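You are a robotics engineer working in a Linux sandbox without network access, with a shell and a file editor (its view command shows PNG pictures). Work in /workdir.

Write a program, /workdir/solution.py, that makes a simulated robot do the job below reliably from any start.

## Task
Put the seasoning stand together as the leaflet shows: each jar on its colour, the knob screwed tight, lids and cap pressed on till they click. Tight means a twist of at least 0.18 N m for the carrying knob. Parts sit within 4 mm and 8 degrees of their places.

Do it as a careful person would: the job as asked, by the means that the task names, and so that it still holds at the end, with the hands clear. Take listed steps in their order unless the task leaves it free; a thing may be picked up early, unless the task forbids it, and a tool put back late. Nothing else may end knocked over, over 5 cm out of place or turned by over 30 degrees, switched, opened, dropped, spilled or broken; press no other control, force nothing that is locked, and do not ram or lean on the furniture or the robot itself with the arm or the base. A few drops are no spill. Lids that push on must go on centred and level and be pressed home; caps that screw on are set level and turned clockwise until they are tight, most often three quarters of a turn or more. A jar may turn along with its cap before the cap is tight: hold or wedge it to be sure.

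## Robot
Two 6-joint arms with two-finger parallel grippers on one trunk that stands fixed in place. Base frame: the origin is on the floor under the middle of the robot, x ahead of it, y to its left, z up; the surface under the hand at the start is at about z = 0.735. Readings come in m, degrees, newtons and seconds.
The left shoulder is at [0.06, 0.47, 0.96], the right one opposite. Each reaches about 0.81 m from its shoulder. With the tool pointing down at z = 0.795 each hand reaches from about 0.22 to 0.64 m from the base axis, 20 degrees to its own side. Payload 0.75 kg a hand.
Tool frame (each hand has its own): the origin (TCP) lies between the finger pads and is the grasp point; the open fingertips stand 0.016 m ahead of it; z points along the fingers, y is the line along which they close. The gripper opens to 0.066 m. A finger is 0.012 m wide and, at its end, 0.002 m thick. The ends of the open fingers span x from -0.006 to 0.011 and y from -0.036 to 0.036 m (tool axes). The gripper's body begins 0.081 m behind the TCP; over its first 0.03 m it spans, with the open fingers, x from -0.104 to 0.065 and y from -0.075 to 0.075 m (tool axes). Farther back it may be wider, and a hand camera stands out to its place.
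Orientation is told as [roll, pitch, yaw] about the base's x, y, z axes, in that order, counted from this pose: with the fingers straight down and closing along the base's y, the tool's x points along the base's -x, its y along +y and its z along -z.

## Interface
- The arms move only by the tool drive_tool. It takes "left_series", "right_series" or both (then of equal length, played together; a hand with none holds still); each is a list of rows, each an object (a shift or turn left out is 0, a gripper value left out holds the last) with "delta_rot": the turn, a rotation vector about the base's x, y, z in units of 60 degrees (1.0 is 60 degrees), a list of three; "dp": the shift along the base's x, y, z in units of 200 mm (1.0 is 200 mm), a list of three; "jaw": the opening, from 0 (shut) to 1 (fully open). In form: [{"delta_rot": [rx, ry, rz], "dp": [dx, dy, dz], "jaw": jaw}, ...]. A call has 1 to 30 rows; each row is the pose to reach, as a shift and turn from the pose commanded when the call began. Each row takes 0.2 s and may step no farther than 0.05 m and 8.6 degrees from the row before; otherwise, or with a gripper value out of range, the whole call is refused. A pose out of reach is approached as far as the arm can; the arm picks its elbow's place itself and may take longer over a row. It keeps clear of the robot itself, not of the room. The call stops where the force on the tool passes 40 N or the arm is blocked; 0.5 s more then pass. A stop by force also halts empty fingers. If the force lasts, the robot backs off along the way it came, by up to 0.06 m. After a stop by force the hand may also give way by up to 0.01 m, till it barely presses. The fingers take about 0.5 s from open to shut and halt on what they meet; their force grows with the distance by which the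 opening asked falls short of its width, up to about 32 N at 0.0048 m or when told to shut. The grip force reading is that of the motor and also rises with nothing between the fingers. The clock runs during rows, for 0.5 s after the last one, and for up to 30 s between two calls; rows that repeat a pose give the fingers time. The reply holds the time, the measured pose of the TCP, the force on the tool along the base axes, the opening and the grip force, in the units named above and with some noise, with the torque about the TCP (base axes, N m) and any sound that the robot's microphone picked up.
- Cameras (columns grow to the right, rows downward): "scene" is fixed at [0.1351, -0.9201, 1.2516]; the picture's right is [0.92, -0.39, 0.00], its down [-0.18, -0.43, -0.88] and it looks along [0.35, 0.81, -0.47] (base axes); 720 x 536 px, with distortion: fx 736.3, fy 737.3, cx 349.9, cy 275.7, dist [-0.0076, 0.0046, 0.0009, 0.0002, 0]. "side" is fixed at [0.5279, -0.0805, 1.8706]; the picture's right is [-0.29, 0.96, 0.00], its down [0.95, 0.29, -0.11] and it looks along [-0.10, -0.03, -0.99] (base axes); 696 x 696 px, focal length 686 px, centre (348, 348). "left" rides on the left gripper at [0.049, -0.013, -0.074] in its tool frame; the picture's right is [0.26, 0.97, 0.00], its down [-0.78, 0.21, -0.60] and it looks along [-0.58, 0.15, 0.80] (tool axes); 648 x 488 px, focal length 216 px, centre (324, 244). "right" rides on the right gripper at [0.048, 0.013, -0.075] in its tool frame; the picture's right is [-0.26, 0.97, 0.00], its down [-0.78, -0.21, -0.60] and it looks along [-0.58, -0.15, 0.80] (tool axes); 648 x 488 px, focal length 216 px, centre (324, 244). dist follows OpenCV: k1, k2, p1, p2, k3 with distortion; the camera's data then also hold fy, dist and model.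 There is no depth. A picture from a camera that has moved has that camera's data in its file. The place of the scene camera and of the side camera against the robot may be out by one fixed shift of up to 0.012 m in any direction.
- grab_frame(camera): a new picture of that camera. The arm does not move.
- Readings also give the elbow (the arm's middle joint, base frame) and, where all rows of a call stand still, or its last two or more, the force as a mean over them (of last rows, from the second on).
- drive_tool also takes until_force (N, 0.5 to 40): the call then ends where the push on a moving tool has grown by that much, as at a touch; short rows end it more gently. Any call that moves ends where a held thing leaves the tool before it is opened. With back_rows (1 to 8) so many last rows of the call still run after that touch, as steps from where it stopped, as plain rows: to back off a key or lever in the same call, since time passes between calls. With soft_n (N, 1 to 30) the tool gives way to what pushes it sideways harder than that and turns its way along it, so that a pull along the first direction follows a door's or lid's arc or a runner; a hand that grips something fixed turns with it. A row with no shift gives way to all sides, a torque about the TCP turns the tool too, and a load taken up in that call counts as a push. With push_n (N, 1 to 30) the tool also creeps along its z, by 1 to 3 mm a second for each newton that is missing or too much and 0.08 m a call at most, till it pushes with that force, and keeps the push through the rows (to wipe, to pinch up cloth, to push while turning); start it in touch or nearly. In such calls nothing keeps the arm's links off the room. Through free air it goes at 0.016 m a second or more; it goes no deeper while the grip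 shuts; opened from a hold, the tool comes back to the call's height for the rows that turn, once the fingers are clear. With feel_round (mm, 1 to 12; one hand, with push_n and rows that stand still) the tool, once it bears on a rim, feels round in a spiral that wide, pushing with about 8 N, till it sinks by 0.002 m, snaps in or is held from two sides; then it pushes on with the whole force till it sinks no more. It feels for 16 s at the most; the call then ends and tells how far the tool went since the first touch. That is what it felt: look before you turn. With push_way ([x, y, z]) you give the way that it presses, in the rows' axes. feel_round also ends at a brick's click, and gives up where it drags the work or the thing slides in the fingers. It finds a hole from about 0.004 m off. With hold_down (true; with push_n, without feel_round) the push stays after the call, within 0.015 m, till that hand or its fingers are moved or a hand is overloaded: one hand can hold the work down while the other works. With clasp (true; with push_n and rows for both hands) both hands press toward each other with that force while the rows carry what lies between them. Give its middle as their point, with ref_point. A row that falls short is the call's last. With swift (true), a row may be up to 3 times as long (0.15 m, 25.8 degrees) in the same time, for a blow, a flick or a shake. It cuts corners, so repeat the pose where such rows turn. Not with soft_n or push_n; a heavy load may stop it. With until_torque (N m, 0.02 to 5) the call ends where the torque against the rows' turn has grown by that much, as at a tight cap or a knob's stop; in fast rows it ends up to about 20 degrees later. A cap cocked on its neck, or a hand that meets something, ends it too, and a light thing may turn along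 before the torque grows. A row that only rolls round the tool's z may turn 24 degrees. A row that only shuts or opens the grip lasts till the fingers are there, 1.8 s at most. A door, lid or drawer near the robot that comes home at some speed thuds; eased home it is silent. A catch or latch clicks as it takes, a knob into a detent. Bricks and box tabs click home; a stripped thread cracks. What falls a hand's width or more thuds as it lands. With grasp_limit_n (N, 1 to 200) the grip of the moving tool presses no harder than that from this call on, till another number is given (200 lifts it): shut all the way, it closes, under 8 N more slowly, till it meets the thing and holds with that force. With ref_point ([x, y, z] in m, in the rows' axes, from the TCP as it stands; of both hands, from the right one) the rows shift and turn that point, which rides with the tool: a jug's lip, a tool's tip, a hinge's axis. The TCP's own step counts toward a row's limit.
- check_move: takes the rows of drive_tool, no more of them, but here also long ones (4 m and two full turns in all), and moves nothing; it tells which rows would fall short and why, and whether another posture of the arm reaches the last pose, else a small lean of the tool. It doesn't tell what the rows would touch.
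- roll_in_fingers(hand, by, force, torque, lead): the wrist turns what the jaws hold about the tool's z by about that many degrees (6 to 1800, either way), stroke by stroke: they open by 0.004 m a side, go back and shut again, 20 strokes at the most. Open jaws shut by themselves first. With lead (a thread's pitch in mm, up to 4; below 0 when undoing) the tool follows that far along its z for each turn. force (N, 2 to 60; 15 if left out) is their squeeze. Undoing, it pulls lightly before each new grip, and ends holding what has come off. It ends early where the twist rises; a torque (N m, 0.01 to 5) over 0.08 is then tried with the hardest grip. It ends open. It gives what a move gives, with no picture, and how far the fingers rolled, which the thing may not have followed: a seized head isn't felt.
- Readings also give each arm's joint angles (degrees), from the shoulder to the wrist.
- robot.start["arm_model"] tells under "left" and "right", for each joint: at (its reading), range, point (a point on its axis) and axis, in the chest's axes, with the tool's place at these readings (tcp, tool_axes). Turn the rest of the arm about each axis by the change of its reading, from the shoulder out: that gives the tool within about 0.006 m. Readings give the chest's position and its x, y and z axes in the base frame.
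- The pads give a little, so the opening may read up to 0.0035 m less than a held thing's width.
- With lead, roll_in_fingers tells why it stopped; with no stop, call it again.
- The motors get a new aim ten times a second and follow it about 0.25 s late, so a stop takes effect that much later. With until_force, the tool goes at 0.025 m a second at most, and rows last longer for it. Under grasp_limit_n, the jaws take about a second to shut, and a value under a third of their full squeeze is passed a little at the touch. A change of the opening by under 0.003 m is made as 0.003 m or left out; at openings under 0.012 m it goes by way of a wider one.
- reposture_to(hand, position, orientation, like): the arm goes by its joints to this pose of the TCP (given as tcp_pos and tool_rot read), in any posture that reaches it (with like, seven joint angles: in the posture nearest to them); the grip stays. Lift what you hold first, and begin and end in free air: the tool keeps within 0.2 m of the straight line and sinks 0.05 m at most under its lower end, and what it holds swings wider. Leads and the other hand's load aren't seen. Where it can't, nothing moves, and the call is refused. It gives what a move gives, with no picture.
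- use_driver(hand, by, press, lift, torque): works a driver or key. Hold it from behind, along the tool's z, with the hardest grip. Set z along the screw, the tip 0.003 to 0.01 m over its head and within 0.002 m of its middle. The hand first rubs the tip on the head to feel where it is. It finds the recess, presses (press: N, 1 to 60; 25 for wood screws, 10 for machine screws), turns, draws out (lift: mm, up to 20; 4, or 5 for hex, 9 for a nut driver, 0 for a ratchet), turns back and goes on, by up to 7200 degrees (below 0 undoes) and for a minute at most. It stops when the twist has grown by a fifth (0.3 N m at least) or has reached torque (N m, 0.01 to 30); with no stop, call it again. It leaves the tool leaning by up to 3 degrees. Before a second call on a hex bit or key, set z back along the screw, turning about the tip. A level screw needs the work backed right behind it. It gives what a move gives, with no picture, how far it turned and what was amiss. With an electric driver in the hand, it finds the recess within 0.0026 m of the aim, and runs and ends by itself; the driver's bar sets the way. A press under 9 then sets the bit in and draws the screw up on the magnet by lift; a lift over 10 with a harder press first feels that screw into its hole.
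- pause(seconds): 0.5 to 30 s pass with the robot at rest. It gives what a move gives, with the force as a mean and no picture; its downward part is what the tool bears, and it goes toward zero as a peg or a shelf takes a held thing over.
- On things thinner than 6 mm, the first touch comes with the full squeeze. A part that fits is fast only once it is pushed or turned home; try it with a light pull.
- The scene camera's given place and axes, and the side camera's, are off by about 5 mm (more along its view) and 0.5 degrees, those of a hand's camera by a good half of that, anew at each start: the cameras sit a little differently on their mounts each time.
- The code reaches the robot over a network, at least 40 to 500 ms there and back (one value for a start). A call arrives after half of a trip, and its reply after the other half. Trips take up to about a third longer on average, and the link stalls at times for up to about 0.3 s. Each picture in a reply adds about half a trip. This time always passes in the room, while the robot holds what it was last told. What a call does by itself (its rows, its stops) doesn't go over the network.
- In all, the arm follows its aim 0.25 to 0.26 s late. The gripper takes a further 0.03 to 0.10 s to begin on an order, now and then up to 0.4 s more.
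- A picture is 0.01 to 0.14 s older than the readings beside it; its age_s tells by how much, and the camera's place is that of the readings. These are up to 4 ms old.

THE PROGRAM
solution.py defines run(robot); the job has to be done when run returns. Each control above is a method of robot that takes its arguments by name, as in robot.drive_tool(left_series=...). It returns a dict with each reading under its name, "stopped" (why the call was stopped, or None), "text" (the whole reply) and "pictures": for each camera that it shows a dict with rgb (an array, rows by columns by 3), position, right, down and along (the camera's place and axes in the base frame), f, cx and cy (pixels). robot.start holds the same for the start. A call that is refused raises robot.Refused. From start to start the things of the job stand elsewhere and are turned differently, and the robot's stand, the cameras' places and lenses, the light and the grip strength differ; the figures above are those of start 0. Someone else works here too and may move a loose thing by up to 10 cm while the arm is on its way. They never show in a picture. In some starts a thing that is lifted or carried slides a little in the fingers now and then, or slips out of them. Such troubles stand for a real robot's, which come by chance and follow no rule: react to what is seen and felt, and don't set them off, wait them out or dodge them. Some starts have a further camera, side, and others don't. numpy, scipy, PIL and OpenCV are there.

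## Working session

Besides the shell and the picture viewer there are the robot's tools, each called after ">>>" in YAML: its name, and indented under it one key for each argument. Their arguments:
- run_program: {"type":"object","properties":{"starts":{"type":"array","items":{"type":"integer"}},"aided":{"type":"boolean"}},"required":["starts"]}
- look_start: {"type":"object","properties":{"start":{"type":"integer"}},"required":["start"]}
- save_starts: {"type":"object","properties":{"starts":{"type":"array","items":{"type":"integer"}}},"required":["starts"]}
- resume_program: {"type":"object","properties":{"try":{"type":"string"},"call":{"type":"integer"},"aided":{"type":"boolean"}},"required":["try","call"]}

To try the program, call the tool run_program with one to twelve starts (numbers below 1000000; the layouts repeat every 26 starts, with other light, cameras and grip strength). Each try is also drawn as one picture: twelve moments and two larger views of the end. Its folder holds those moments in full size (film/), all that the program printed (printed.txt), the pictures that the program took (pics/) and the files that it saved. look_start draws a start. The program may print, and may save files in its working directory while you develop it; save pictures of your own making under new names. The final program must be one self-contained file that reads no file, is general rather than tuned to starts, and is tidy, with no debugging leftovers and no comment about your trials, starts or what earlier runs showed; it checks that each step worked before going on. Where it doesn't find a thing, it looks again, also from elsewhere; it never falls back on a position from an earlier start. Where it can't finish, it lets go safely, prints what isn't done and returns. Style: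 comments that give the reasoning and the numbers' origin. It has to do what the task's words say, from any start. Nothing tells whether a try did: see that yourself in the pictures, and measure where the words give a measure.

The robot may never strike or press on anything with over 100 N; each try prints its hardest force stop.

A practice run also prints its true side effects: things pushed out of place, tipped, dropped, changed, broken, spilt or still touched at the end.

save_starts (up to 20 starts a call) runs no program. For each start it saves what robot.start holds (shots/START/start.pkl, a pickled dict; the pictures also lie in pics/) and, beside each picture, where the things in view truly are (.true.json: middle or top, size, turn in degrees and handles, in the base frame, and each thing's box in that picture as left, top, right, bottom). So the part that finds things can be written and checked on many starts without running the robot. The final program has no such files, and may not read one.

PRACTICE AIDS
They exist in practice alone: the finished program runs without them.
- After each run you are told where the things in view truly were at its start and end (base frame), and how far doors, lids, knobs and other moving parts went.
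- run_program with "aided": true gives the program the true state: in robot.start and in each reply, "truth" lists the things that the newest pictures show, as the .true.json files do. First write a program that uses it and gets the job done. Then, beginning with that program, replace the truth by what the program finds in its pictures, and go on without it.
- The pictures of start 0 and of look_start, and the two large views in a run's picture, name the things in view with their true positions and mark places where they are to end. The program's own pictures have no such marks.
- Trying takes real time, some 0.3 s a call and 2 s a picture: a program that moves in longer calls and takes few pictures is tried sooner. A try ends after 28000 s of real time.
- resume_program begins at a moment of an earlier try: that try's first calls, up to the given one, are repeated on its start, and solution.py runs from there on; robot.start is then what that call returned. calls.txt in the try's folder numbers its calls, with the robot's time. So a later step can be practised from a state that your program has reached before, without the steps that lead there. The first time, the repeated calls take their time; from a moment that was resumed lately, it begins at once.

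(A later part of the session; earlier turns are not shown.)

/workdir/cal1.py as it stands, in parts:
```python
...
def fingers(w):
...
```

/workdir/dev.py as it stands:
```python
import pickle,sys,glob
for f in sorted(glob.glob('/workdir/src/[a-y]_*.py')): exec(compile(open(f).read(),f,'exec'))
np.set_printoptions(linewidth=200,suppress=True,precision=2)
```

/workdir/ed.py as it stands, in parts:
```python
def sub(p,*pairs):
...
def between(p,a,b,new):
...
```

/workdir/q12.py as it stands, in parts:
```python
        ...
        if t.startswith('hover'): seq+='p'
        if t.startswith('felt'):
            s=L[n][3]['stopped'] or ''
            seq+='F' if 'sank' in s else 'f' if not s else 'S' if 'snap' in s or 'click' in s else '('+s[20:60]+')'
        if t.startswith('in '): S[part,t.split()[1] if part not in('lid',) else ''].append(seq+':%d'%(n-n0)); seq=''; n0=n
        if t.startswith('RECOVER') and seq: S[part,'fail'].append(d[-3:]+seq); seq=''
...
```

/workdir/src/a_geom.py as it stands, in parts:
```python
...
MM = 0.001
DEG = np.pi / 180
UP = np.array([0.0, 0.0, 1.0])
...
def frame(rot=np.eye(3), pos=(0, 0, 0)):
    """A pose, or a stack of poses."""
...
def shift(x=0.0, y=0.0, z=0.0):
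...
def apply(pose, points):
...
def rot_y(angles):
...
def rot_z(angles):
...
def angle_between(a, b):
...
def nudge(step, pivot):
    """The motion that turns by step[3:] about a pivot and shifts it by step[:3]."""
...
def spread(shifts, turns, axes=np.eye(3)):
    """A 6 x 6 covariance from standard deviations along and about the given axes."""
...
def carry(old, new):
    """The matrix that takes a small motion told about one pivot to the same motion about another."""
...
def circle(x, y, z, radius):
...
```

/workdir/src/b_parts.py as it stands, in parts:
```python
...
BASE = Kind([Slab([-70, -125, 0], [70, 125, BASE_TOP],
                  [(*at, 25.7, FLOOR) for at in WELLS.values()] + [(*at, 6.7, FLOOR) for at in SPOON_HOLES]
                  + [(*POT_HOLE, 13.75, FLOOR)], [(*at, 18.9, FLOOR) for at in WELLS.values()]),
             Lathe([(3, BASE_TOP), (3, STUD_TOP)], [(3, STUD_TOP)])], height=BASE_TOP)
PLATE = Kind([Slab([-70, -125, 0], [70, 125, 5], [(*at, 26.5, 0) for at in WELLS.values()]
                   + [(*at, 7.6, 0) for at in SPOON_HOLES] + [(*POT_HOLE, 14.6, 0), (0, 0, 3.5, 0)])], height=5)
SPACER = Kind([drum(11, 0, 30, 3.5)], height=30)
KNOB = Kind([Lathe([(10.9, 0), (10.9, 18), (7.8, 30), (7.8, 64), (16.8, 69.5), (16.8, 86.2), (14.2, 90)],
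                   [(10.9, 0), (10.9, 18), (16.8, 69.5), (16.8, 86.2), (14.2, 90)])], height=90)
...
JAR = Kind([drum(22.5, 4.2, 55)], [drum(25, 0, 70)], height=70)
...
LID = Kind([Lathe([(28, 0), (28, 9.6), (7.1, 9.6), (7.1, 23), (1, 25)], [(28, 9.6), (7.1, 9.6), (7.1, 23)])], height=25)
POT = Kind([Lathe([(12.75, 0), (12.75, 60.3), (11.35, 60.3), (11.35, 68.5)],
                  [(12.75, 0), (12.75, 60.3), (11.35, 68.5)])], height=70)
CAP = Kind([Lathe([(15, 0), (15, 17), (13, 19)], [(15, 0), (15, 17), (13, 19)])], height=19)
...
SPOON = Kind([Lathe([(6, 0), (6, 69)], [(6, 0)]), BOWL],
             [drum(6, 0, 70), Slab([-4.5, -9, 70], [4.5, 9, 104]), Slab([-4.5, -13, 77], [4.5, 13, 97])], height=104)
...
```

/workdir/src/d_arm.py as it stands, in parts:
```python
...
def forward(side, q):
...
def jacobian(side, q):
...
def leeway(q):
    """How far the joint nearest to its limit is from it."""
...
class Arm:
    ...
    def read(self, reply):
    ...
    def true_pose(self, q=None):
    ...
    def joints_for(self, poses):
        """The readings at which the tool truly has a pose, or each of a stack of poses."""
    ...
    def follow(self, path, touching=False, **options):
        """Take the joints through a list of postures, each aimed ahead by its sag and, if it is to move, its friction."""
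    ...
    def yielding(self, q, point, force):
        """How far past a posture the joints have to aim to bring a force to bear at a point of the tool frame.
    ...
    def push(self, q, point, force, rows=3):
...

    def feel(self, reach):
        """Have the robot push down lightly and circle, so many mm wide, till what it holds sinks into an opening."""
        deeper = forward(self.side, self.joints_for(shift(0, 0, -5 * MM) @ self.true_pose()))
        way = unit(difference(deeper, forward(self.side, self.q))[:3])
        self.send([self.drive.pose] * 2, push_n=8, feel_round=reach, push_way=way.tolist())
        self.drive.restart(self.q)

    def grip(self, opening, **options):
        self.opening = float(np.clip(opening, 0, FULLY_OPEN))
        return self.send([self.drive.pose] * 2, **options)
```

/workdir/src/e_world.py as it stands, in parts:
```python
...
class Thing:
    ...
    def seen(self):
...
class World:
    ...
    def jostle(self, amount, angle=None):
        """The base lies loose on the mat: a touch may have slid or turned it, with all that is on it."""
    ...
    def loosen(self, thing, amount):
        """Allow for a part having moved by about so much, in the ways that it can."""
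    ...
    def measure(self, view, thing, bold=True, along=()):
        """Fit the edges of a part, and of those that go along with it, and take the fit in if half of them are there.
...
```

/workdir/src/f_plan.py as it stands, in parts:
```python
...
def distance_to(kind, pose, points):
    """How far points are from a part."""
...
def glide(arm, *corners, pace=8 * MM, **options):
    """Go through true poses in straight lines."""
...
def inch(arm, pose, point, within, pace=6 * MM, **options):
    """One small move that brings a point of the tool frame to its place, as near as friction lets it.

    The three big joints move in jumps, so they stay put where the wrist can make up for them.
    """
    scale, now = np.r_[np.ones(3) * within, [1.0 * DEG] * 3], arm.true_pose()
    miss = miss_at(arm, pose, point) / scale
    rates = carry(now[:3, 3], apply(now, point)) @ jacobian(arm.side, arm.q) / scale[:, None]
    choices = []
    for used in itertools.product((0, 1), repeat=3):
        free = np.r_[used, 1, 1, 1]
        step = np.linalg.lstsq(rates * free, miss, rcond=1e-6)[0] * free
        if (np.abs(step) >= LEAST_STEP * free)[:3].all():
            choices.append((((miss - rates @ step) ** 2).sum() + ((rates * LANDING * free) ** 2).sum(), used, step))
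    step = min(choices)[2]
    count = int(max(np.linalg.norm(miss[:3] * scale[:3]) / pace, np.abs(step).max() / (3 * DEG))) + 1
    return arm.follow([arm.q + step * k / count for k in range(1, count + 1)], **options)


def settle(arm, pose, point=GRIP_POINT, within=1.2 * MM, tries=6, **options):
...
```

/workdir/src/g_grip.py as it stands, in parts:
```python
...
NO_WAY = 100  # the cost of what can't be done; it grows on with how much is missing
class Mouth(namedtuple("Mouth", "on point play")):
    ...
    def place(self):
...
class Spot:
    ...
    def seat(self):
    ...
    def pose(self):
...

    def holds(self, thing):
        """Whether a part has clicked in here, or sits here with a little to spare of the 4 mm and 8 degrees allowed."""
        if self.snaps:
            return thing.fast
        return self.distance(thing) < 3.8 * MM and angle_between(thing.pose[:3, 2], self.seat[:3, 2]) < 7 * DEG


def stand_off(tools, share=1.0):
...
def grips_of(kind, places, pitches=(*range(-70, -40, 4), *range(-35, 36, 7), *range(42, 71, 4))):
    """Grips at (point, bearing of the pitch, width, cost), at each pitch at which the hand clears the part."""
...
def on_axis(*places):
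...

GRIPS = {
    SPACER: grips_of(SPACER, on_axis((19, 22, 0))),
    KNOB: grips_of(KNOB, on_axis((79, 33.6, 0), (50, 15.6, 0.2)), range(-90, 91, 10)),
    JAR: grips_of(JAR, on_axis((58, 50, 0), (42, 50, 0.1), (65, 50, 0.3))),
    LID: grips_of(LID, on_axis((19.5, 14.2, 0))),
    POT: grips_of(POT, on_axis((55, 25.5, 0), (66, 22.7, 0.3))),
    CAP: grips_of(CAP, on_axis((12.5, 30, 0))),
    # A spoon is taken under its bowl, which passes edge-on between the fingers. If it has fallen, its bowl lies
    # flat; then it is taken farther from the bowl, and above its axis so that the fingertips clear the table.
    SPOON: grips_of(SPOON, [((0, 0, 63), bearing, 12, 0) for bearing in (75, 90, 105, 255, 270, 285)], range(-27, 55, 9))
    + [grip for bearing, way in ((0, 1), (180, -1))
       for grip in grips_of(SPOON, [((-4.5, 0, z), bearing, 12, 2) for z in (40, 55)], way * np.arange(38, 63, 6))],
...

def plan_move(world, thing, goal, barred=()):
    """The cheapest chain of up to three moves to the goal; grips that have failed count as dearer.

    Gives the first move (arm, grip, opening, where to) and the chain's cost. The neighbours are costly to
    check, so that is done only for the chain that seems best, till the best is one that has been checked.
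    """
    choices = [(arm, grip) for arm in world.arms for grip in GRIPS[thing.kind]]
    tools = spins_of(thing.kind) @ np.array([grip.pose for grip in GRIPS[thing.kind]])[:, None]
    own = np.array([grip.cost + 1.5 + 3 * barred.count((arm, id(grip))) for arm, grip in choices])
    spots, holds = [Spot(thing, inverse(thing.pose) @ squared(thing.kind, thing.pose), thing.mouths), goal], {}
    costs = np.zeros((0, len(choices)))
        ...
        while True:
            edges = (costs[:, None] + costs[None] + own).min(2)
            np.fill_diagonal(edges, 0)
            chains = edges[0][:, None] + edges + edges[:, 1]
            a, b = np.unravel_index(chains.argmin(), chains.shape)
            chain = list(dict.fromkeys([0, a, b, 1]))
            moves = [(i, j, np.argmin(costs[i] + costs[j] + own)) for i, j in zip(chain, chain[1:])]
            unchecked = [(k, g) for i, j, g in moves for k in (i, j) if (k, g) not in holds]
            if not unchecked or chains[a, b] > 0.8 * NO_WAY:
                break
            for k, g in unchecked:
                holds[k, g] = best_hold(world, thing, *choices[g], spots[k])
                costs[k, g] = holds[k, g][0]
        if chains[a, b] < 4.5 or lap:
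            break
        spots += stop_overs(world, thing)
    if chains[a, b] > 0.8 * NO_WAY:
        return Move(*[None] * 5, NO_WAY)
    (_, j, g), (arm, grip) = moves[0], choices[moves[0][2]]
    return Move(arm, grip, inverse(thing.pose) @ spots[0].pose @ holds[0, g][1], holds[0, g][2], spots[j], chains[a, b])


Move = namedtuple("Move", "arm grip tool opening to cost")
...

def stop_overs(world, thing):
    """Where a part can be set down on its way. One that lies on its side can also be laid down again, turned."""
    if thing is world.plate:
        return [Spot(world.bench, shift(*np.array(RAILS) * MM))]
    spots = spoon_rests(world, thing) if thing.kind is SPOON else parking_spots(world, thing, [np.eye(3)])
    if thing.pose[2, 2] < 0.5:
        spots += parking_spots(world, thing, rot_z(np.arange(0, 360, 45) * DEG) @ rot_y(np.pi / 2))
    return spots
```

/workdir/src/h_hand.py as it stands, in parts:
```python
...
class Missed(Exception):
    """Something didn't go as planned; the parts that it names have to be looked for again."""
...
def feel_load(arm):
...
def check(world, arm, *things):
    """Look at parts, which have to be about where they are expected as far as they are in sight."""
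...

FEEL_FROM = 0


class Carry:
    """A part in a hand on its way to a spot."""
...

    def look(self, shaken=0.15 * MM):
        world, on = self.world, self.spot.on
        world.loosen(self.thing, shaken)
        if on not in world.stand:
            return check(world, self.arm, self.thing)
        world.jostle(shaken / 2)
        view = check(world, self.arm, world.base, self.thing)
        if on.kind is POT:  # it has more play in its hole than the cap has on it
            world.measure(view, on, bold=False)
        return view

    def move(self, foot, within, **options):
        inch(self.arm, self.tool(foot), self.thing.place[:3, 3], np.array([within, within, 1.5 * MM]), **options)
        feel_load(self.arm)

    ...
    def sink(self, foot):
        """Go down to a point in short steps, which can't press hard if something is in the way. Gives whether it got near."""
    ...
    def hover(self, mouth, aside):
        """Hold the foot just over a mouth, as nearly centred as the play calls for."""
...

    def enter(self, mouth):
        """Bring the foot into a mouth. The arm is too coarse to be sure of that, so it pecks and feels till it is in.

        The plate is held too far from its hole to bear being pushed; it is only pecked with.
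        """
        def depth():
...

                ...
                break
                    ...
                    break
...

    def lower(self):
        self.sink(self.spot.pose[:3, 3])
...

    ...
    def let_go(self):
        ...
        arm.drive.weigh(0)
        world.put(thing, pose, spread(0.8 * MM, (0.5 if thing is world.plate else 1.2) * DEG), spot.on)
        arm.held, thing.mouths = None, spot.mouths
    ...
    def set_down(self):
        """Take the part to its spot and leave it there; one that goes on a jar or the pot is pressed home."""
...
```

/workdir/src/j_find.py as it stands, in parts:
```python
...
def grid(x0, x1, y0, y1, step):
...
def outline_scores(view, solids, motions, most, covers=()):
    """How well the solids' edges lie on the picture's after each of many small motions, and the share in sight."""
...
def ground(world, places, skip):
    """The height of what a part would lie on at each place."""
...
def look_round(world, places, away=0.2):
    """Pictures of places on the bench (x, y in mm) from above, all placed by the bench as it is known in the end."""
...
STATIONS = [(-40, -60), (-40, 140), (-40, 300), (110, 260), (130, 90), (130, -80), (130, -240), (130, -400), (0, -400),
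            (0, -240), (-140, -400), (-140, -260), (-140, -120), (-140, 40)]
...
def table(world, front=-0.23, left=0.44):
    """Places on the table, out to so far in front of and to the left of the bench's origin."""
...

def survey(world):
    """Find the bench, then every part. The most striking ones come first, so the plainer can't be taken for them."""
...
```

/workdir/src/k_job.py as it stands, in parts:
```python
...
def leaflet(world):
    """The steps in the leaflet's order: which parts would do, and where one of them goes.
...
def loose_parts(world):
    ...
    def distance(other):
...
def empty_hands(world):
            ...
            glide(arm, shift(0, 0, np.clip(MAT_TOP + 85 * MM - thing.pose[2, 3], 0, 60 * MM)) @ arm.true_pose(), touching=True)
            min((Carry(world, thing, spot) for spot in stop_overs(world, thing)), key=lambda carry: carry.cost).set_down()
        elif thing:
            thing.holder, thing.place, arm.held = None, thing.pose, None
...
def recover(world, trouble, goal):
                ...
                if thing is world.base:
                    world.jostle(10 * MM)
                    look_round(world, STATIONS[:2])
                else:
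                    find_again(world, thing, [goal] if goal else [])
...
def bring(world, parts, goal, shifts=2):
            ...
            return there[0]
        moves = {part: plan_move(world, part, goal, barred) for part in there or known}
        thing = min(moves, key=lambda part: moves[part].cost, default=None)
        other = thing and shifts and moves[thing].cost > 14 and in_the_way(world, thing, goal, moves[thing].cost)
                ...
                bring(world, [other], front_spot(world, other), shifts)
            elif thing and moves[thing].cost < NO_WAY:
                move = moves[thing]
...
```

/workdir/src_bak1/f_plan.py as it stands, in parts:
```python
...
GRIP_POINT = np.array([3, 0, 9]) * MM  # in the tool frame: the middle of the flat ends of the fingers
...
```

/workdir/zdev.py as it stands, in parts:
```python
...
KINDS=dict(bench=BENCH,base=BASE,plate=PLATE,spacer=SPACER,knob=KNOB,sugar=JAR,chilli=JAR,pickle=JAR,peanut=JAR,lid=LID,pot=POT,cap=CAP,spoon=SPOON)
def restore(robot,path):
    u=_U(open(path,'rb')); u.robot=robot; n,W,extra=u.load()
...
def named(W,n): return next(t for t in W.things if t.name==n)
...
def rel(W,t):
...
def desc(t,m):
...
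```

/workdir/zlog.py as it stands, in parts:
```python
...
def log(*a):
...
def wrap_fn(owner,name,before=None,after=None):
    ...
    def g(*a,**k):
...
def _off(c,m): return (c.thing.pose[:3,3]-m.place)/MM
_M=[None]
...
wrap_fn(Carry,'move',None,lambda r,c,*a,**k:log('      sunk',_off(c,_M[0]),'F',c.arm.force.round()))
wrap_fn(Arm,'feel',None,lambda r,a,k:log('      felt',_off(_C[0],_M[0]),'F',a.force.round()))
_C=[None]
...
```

View /workdir/v/a.png

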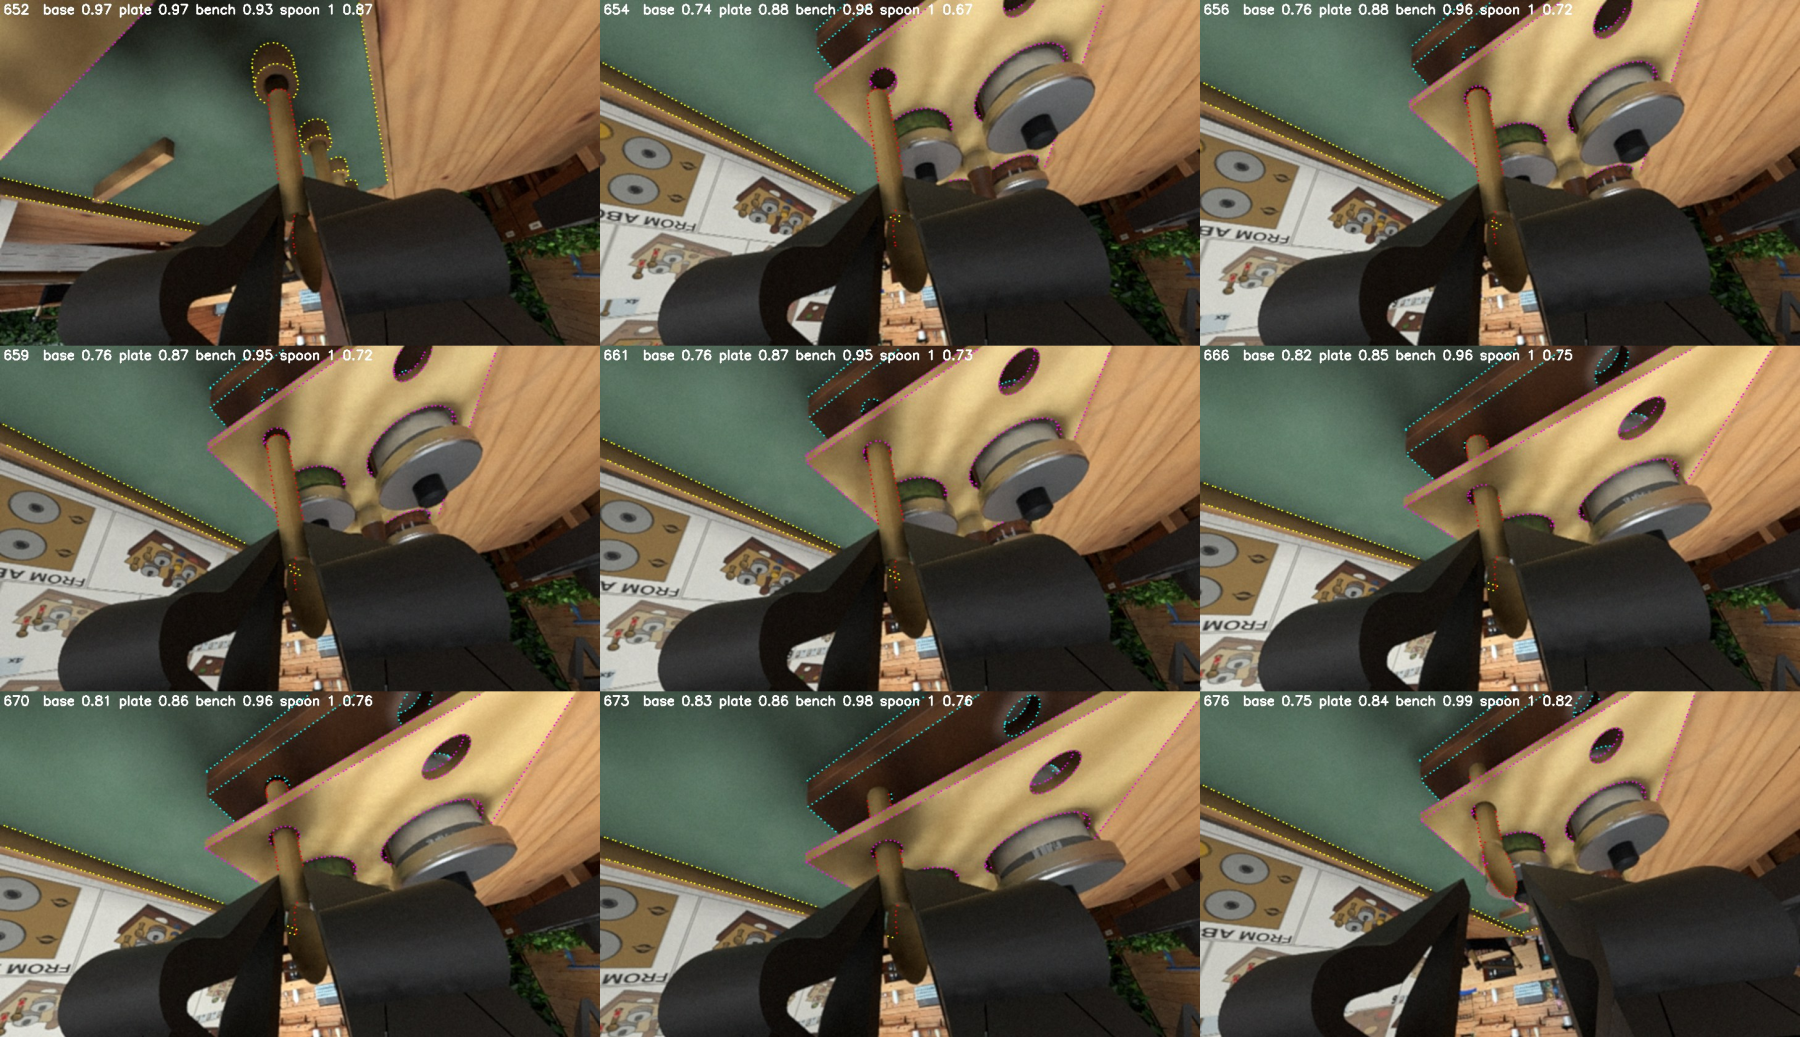

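```bash
cd /workdir && cp -r src src_bak4 && cat > e3.py <<'EOF'
from ed import *
# 1 wiggle
between('src/d_arm.py','    def feel(self, reach):','    def grip(self, opening','')
sub('src/h_hand.py','FEEL_FROM = 0\n\n\n','')
between('src/h_hand.py','    def enter(self, mouth):','    def lower(self):','''    def circle(self, place, radius):
        """Bear down lightly and circle round a place, so that the foot drops in if it stands on a rim.

        The shoulder has the most friction. It keeps its aim, and so the push, while the other joints do the circling.
        """
        arm, foot = self.arm, self.thing.place[:3, 3]
        q = arm.joints_for(self.tool(np.r_[place[:2], self.thing.pose[2, 3] - 2.5 * MM]))
        tool, scale = forward(arm.side, q), np.repeat([0.3 * MM, 2 * DEG], 3)
        rates = carry(tool[:3, 3], apply(tool, foot)) @ jacobian(arm.side, q) * [1, 0, 1, 1, 1, 1]
        ring = np.outer([0.5] + [1] * 9 + [0], [radius, radius]) * rot_z(np.arange(11) * 45 * DEG)[:, :2, 0]
        sway = ring @ (np.linalg.pinv(rates / scale[:, None]) / scale)[:, :2].T
        arm.follow(q + arm.yielding(q, foot, -2.5 * UP) + sway, touching=True)
        feel_load(arm)

    def enter(self, mouth):
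        """Bring the foot into a mouth. The arm is too coarse to be sure of that, so it pecks and circles till it is in.

        The plate is held too far from its hole to bear being pushed; it is only pecked with.
        """
        def depth():
            return mouth.place[2] - self.thing.pose[2, 3]

        arm, first, radii = self.arm, mouth.place, () if self.thing.kind is PLATE else (1.5 * MM, 3 * MM, 4.5 * MM)
        for attempt in range(6 if radii else 14):
            aside = 0.1 * MM * attempt * rot_z(2.4 * attempt)[0]  # an ever wider spiral
            if np.linalg.norm(mouth.place - first) > 10 * MM or not self.sink(mouth.place + 5 * MM * UP):
                break
            self.hover(mouth, aside)
            for deep in (4 * MM, 6.5 * MM):
                self.move(mouth.place + aside - deep * UP, 0.5 * MM, pace=2.5 * MM, touching=True)
                if not 0.5 * MM < depth() < 4 * MM:
                    break
            if radii and depth() < 4 * MM:
                for radius in radii:
                    self.circle(mouth.place + aside, radius)
                    if depth() > 4 * MM:
                        break
                arm.push(arm.q, GRIP_POINT, 0 * UP, rows=2)
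            self.look(0.7 * MM)
            if depth() > 3 * MM:
                return
            glide(arm, shift(0, 0, depth() + 3.5 * MM) @ arm.true_pose(), touching=True)
        raise Missed(f"the {self.thing.name} doesn't go in")

''')
# 2 guards
sub('src/f_plan.py','''    step = min(choices)[2]
''','''    step = min(choices)[2]
    step = step * min(1, 10 * DEG / (np.abs(step).max() + 1e-9))  # the rates hold for small steps only
    if leeway(arm.q + step) < min(leeway(arm.q), -4 * DEG):
        return "out of reach"
''')
between('src/h_hand.py','    def look(self, shaken','    def move(self, foot','''    def look(self, shaken=0.15 * MM):
        world, arm, on = self.world, self.arm, self.spot.on
        world.loosen(self.thing, shaken)
        if on in world.stand:
            world.jostle(shaken / 2)
        view = check(world, arm, *[world.base][:on in world.stand], self.thing)
        if on.kind is POT:  # it has more play in its hole than the cap has on it
            world.measure(view, on, bold=False)
        if leeway(arm.joints_for(self.tool(self.spot.pose[:3, 3]))) < -5 * DEG:
            raise Missed(f"the {self.thing.name} doesn't reach its place as it is held now")
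        return view

''')
# 3 grips
sub('src/g_grip.py','''GRIPS = {
    SPACER: grips_of(SPACER, on_axis((19, 22, 0))),
    KNOB: grips_of(KNOB, on_axis((79, 33.6, 0), (50, 15.6, 0.2)), range(-90, 91, 10)),
    JAR: grips_of(JAR, on_axis((58, 50, 0), (42, 50, 0.1), (65, 50, 0.3))),
    LID: grips_of(LID, on_axis((19.5, 14.2, 0))),
    POT: grips_of(POT, on_axis((55, 25.5, 0), (66, 22.7, 0.3))),
    CAP: grips_of(CAP, on_axis((12.5, 30, 0))),
''','''ACROSS = (-114, -102, -90, -78, 78, 90, 102, 114)  # pitches that can't stand a lying part up, but can lay it elsewhere
GRIPS = {
    SPACER: grips_of(SPACER, on_axis((19, 22, 0))) + grips_of(SPACER, on_axis((15, 22, 0)), ACROSS),
    KNOB: grips_of(KNOB, on_axis((79, 33.6, 0), (50, 15.6, 0.2)), range(-110, 111, 10)),
    JAR: grips_of(JAR, on_axis((58, 50, 0), (42, 50, 0.1), (65, 50, 0.3))) + grips_of(JAR, on_axis((33, 50, 0)), ACROSS),
    LID: grips_of(LID, on_axis((19.5, 14.2, 0))),
    POT: grips_of(POT, on_axis((55, 25.5, 0), (66, 22.7, 0.3))) + grips_of(POT, on_axis((35, 25.5, 0)), ACROSS),
    CAP: grips_of(CAP, on_axis((12.5, 30, 0))) + grips_of(CAP, on_axis((9, 30, 0)), ACROSS),
''',
'''    # A spoon is taken under its bowl, which passes edge-on between the fingers. If it has fallen, its bowl lies
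    # flat; then it is taken farther from the bowl, and above its axis so that the fingertips clear the table.
    SPOON: grips_of(SPOON, [((0, 0, 63), bearing, 12, 0) for bearing in (75, 90, 105, 255, 270, 285)], range(-27, 55, 9))
''','''    # A spoon is taken under its bowl, which passes edge-on between the fingers, or a little askew. If it has fallen, its
    # bowl lies flat; then it is taken farther from the bowl, and above its axis so that the fingertips clear the table.
    SPOON: grips_of(SPOON, [((0, 0, 63), bearing + skew, 12, abs(skew) / 30) for bearing in (90, 270)
                            for skew in (-15, 0, 15)], range(-27, 55, 9))
''',
'''def plan_move(world, thing, goal, barred=()):
    """The cheapest chain of up to three moves to the goal; grips that have failed count as dearer.
''','''def plan_move(world, thing, goal, barred=(), limit=0.8 * NO_WAY):
    """The cheapest chain of up to three moves to the goal, at a cost within the limit; grips that have failed are dearer.
''',
'chains[a, b] > 0.8 * NO_WAY:\n                break','chains[a, b] > limit:\n                break',
'''    if chains[a, b] > 0.8 * NO_WAY:
        return Move(*[None] * 5, NO_WAY)''','''    if chains[a, b] > limit:
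        return Move(*[None] * 5, 2 * NO_WAY)''',
'''def stop_overs(world, thing):
    """Where a part can be set down on its way. One that lies on its side can also be laid down again, turned."""''',
'''def stop_overs(world, thing, lying):
    """Where a part can be set down on its way: upright, or, if it may lie, also on its side and turned any way."""''',
'    if thing.pose[2, 2] < 0.5:\n        spots +=','    if lying:\n        spots +=',
'spots += stop_overs(world, thing)','spots += stop_overs(world, thing, thing.pose[2, 2] < 0.5)',
'''    def holds(self, thing):
        """Whether a part has clicked in here, or sits here with a little to spare of the 4 mm and 8 degrees allowed."""
        if self.snaps:
            return thing.fast
        return self.distance(thing) < 3.8 * MM and angle_between(thing.pose[:3, 2], self.seat[:3, 2]) < 7 * DEG
''','''    def holds(self, thing):
        """Whether a part has clicked in here, or sits here with a little to spare of the 4 mm and 8 degrees allowed."""
        if self.snaps:
            return thing.fast
        axes = (0, 2) if thing.kind in (PLATE, SPOON) else (2,)  # a round part may be spun any way
        return self.distance(thing) < 3.8 * MM and all(angle_between(thing.pose[:3, k], self.seat[:3, k]) < 6.5 * DEG for k in axes)
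''')
# 5 spin
sub('src/h_hand.py','spread(0.8 * MM, (0.5 if thing is world.plate else 1.2) * DEG), spot.on)',
 'spread(0.8 * MM, 0.5 * DEG if thing is world.plate else np.array([1.2, 1.2, 6]) * DEG), spot.on)')
# 4 stand search
sub('src/j_find.py','def survey(world):','''def find_stand(world):
    """The stand has been pushed. Search for its outline round where it was; all that is on it has gone along."""
    views, found = look_round(world, STATIONS[:2] + [(-40, -200)]), []
    shifts = frame(pos=grid(-0.11, 0.11, -0.11, 0.11, 3 * MM))
    for angle in np.arange(-30, 31, 2) * DEG:
        motion = nudge(np.r_[0, 0, 0, 0, 0, angle], world.base.middle)
        solids = [(shape, motion @ pose) for part in world.stand for shape, pose in part.seen()]
        scores = sum((np.prod(outline_scores(view, solids, shifts, 80), 0) for view in views), np.zeros(len(shifts)))
        found.append((scores.max(), shifts[scores.argmax()] @ motion))
    motion = max(found, key=lambda find: find[0])[1]
    for part in world.stand:
        part.place = motion @ part.place
    world.jostle(4 * MM)
    look_round(world, STATIONS[:1])


def survey(world):''')
sub('src/k_job.py','''                    world.jostle(10 * MM)
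                    look_round(world, STATIONS[:2])
''','''                    find_stand(world)
''',
'''            min((Carry(world, thing, spot) for spot in stop_overs(world, thing)), key=lambda carry: carry.cost).set_down()
''','''            carries = [Carry(world, thing, spot) for spot in stop_overs(world, thing, thing.kind is not LID)]
            min(carries, key=lambda carry: carry.cost + 20 * (carry.spot.pose[2, 2] < 0.5)).set_down()
''',
'''        moves = {part: plan_move(world, part, goal, barred) for part in there or known}
''','''        # With nothing else left, a move that falls short by a degree or two of a joint's range is worth trying.
        moves = {part: plan_move(world, part, goal, barred, (1.3 if searched else 0.8) * NO_WAY) for part in there or known}
''','elif thing and moves[thing].cost < NO_WAY:','elif thing and moves[thing].arm:')
sub('zlog.py',"wrap_fn(Arm,'feel',None,lambda r,a,k:log('      felt',_off(_C[0],_M[0]),'F',a.force.round()))",
 "wrap_fn(Carry,'circle',None,lambda r,c,p,k:log('      circled',k/MM,_off(c,_M[0]),'F',c.arm.force.round()))\nwrap_fn(G,'find_stand',None,lambda r,W:log('LOCATE stand',rel(W,W.base)))")
sub('q12.py',"""        if t.startswith('felt'):
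            s=L[n][3]['stopped'] or ''
            seq+='F' if 'sank' in s else 'f' if not s else 'S' if 'snap' in s or 'click' in s else '('+s[20:60]+')'
""","""        if t.startswith('circled'): seq+='c'
""")
EOF
python e3.py && export OMP_NUM_THREADS=1 OPENBLAS_NUM_THREADS=1 && ./mk.sh zlog.py && python - <<'EOF'
from dev import *
for k,n in ((SPACER,'spacer'),(KNOB,'knob'),(JAR,'jar'),(POT,'pot'),(CAP,'cap'),(SPOON,'spoon')):
    print(n,len(GRIPS[k]),sorted({int(round(np.degrees(np.arctan2(g.pose[0,2],-g.pose[2,2])))) for g in GRIPS[k]}))
EOF
./ev.sh 020_start106 | tail -12; ls runs/020_start106/*.state | tail -3
```

```text
2296 solution.py
spacer 35 [-114, -102, -90, -78, -70, -66, -62, -58, -54, -50, -46, -42, -35, -28, -21, -14, -7, 0, 7, 14, 21, 28, 35, 42, 46, 50, 54, 58, 62, 66, 70, 78, 90, 102, 114]
knob 33 [-110, -100, -90, -80, -70, -60, -50, -40, -30, -20, -10, 0, 10, 20, 30, 40, 50, 60, 70, 80, 90, 100, 110]
jar 89 [-114, -102, -90, -78, -70, -66, -62, -58, -54, -50, -46, -42, -35, -28, -21, -14, -7, 0, 7, 14, 21, 28, 35, 42, 46, 50, 54, 58, 62, 66, 70, 78, 90, 102, 114]
pot 62 [-114, -102, -90, -78, -70, -66, -62, -58, -54, -50, -46, -42, -35, -28, -21, -14, -7, 0, 7, 14, 21, 28, 35, 42, 46, 50, 54, 58, 62, 66, 70, 78, 90, 102, 114]
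cap 35 [-114, -102, -90, -78, -70, -66, -62, -58, -54, -50, -46, -42, -35, -28, -21, -14, -7, 0, 7, 14, 21, 28, 35, 42, 46, 50, 54, 58, 62, 66, 70, 78, 90, 102, 114]
spoon 80 [-20, -15, -11, -8, -5, -2, 0, 2, 5, 8, 11, 15, 20, 38, 44, 50, 56, 62]
418 TAKE pickle jar(z1.0): right @58] pitch 21 q[17 28 102 -3 27 3] cost 3.1 to [502 8 758] z1.0
456 DONE pickle jar foot [34.4 -56.5 9.5] tilt [-0.3 -0.2] |B [-14.4 20.9 0 ] yaw 0.2 T[1 -1 1] tilt 0
456 TAKE chilli jar(z1.0): right @58] pitch 0 q[37 30 96 -0 53 7] cost 3.9 to [290 0 735] z1.0
472 DONE chilli jar foot [-178.1 -62.2 -10 ] tilt [0.4 0.5] |B [-13.7 20.6 0 ] yaw 0.2 T[1 -1 -0] tilt 0
472 TAKE chilli jar(z1.0): left @58] pitch 0 q[-63 44 71 -2 64 -4] cost 2.1 to [432 120 758] z1.0
501 > the left tool went since the first touch: [-0.0005, 0.0006, -0.001]
519 > the left tool went since the first touch: [-0.0012, 0.0008, -0.0008]
532 > the left tool went since the first touch: [0.0004, -0.0003, -0.0001]
536 DONE chilli jar foot [-34.5 55.6 9.8] tilt [0 -0.7] |B [-13 19.2 0 ] yaw 0.2 T[1 -0 0] tilt 0
536 TAKE sugar jar(z-0.0): right @58] pitch -66 q[50 18 142 -63 31 110] cost 7.0 to [434 7 758] z1.0
539 RECOVER the sugar jar isn't seen where it was ['sugar jar']
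553 RECOVER no sugar jar is known within reach ['sugar jar']
runs/020_start106/b0418.state
runs/020_start106/b0456.state
runs/020_start106/b0536.state
```

```bash
cd /workdir && export OMP_NUM_THREADS=1 OPENBLAS_NUM_THREADS=1 && sed -n '/^536/,$p' runs/020_start106/log.txt | grep -v look | cut -c1-170 | head; cat > t9.py <<'EOF'
from dev import *
exec(open('zdev.py').read().split('def restore')[0].split('# =====')[0]) if 0 else None
src=open('zdev.py').read(); exec(src)
import time
W,names=restore(None,'runs/020_start106/b0536.state')
steps=leaflet(W); rng=np.random.default_rng(int(sys.argv[1]))
name=sys.argv[2]; t=named(W,name); goal=next(g for p,g in steps if t in p)
for o in loose_parts(W):
    if o is not t: o.place=None
cases=[(0.224,-0.335,np.pi)]+[(rng.uniform(0.2,0.66),rng.uniform(-0.5,0.0),rng.uniform(0,6.28)) for _ in range(int(sys.argv[3]))]
for x,y,a in cases:
    pose=frame(rot_z(a)@rot_y(np.pi/2),[x,y,0])@shift(*-t.kind.middle)
    pts=apply(pose,t.kind.skin); pose[2,3]+=(ground(W,pts,t)-pts[:,2]).max()
    if distance_to(BASE,W.base.pose,apply(pose,t.kind.skin)).min()<0.03 or pose[2,3]>0.775: continue
    t.place=pose; t0=time.time(); m=plan_move(W,t,goal); tag=''
    if not m.arm: m=plan_move(W,t,goal,(),130); tag='DESP'
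    print('%.2f %.2f %3d'%(x,y,a/DEG),tag,desc(t,m)[12:].replace('  ',' ').replace('. ',' '),'%.0fs'%(time.time()-t0),flush=True)
EOF
timeout 500 python t9.py 1 'sugar jar' 30
```

```text
536   DONE chilli jar foot [-34.5  55.6   9.8] tilt [ 0.  -0.7] | base foot [-13.   19.2   0. ] tilt [0. 0.] yaw 0.2  TRUE d[ 1. -0.  0.] tilt 0 yaw 17.0
536 BRING sugar jar
536 TAKE sugar jar(z-0.0): right at[ 0.  0. 58.] pitch -66 q[ 50.  18. 142. -63.  31. 110.] op 66 cost 7.0 to [434.   7. 758.] z1.0
539 RECOVER the sugar jar isn't seen where it was ['sugar jar']
547   best sugar jar 0.52
553   best sugar jar 0.58
553 LOCATE sugar jar True [ 224. -335.  760.] axis [-0.91, -0.42, -0.01]  TRUE d[-1. -2.  0.] tilt 90 yaw 115.0
553 RECOVER no sugar jar is known within reach ['sugar jar']
561   best sugar jar 0.57
567   best sugar jar 0.58
0.22 -0.34 180  .0): right at[ 0 0 33.] pitch 90 q[ 50  13 144 -19  34 -115.] op 66 cost 8.7 to [ 335 -275 760.] z0.0 8s
0.64 -0.34 152  .0): right at[ 0 0 58.] pitch -58 q[ 23 45 82 -43 36 81.] op 66 cost 5.3 to [434  7 758.] z1.0 4s
0.58 -0.30 197  .0): right at[ 0 0 58.] pitch -66 q[19 35 98 -2 21 3.] op 66 cost 5.5 to [434  7 758.] z1.0 4s
0.21 -0.12 193  .0): right at[ 0 0 33.] pitch -66 q[ 58 36 100 17 62 34.] op 66 cost 10.0 to [ 335 -275 760.] z0.0 7s
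0.35 -0.11 109  .0): right at[ 0 0 58.] pitch 46 q[ 70 60 61 -38 88 -22.] op 66 cost 5.2 to [434  7 758.] z1.0 5s
0.41 -0.43 145  .0): right at[ 0 0 58.] pitch 54 q[ 32 26 133 -70 40 -56.] op 66 cost 6.1 to [434  7 758.] z1.0 5s
0.29 -0.37 269  .0): right at[ 0 0 58.] pitch 42 q[-16 31 136 51 56 36.] op 66 cost 4.9 to [434  7 758.] z1.0 5s
0.33 -0.26 352  .0): right at[ 0 0 58.] pitch 42 q[24 50 85 20 88 23.] op 66 cost 4.5 to [434  7 758.] z1.0 1s
0.64 -0.14 194  .0): right at[ 0 0 58.] pitch -58 q[ 34 53 65 -20 31 33.] op 66 cost 5.0 to [434  7 758.] z1.0 4s
0.33 -0.42 348  .0): right at[ 0 0 58.] pitch 42 q[ 2 44 97 8 84 10.] op 66 cost 4.2 to [434  7 758.] z1.0 1s
0.44 -0.44 224  .0): right at[ 0 0 58.] pitch 50 q[-21 29 129 72 43 57.] op 66 cost 5.9 to [434  7 758.] z1.0 5s
0.56 -0.19 330  .0): right at[ 0 0 58.] pitch 70 q[19 63 44 24 76 41.] op 66 cost 7.2 to [434  7 758.] z1.0 5s
0.22 -0.24 165  .0): right at[ 0 0 33.] pitch -78 q[ 48 18 133 16 35 49.] op 66 cost 9.4 to [ 335 -275 760.] z0.0 6s
0.23 -0.18 306  .0): right at[ 0 0 65.] pitch 42 q[ 28 36 121 52 60 47.] op 66 cost 5.5 to [434  7 758.] z1.0 5s
0.47 -0.37 302  .0): right at[ 0 0 58.] pitch 35 q[-7 56 72 38 91 39.] op 66 cost 4.2 to [434  7 758.] z1.0 0s
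0.43 -0.24 270  .0): right at[ 0 0 58.] pitch 35 q[ 5 43 106 64 64 55.] op 66 cost 4.7 to [434  7 758.] z1.0 4s
0.27 -0.09 245  .0): right at[ 0 0 58.] pitch -66 q[ 52 25 125 64 19 -69.] op 66 cost 7.1 to [434  7 758.] z1.0 4s
0.56 -0.40 288  .0): right at[ 0 0 58.] pitch 42 q[-12 58 66 46 79 35.] op 66 cost 4.8 to [434  7 758.] z1.0 4s
0.29 -0.46 307  .0): right at[ 0 0 58.] pitch 42 q[-21 36 118 22 70 15.] op 66 cost 4.3 to [434  7 758.] z1.0 1s
0.33 -0.50 232  .0): right at[ 0 0 58.] pitch -58 q[ -36  22 138  47  44 -126.] op 66 cost 6.1 to [434  7 758.] z1.0 5s
0.30 -0.18 289  .0): right at[ 0 0 58.] pitch 42 q[ 22 36 119 60 57 51.] op 66 cost 5.1 to [434  7 758.] z1.0 5s
0.64 -0.42 173  .0): right at[ 0 0 58.] pitch -62 q[ 8 41 91 -19 20 30.] op 66 cost 5.3 to [434  7 758.] z1.0 4s
0.61 -0.29 212  .0): right at[ 0 0 58.] pitch -62 q[ 15 39 92 20 22 -34.] op 66 cost 5.3 to [434  7 758.] z1.0 4s
0.21 -0.16 330  .0): right at[ 0 0 65.] pitch 42 q[ 35 38 113 46 63 31.] op 66 cost 5.0 to [434  7 758.] z1.0 4s
0.31 -0.12  76  .0): left at[ 0 0 58.] pitch -58 q[-61 49 77 -31 23 70.] op 66 cost 5.4 to [434  7 758.] z1.0 5s
0.58 -0.47 297  .0): right at[ 0 0 58.] pitch 58 q[-14 59 57 32 77 35.] op 66 cost 5.8 to [434  7 758.] z1.0 4s
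0.28 -0.31 113  .0): right at[ 0 0 58.] pitch -62 q[ 55 28 120 -22 58 133.] op 66 cost 6.4 to [434  7 758.] z1.0 5s
```

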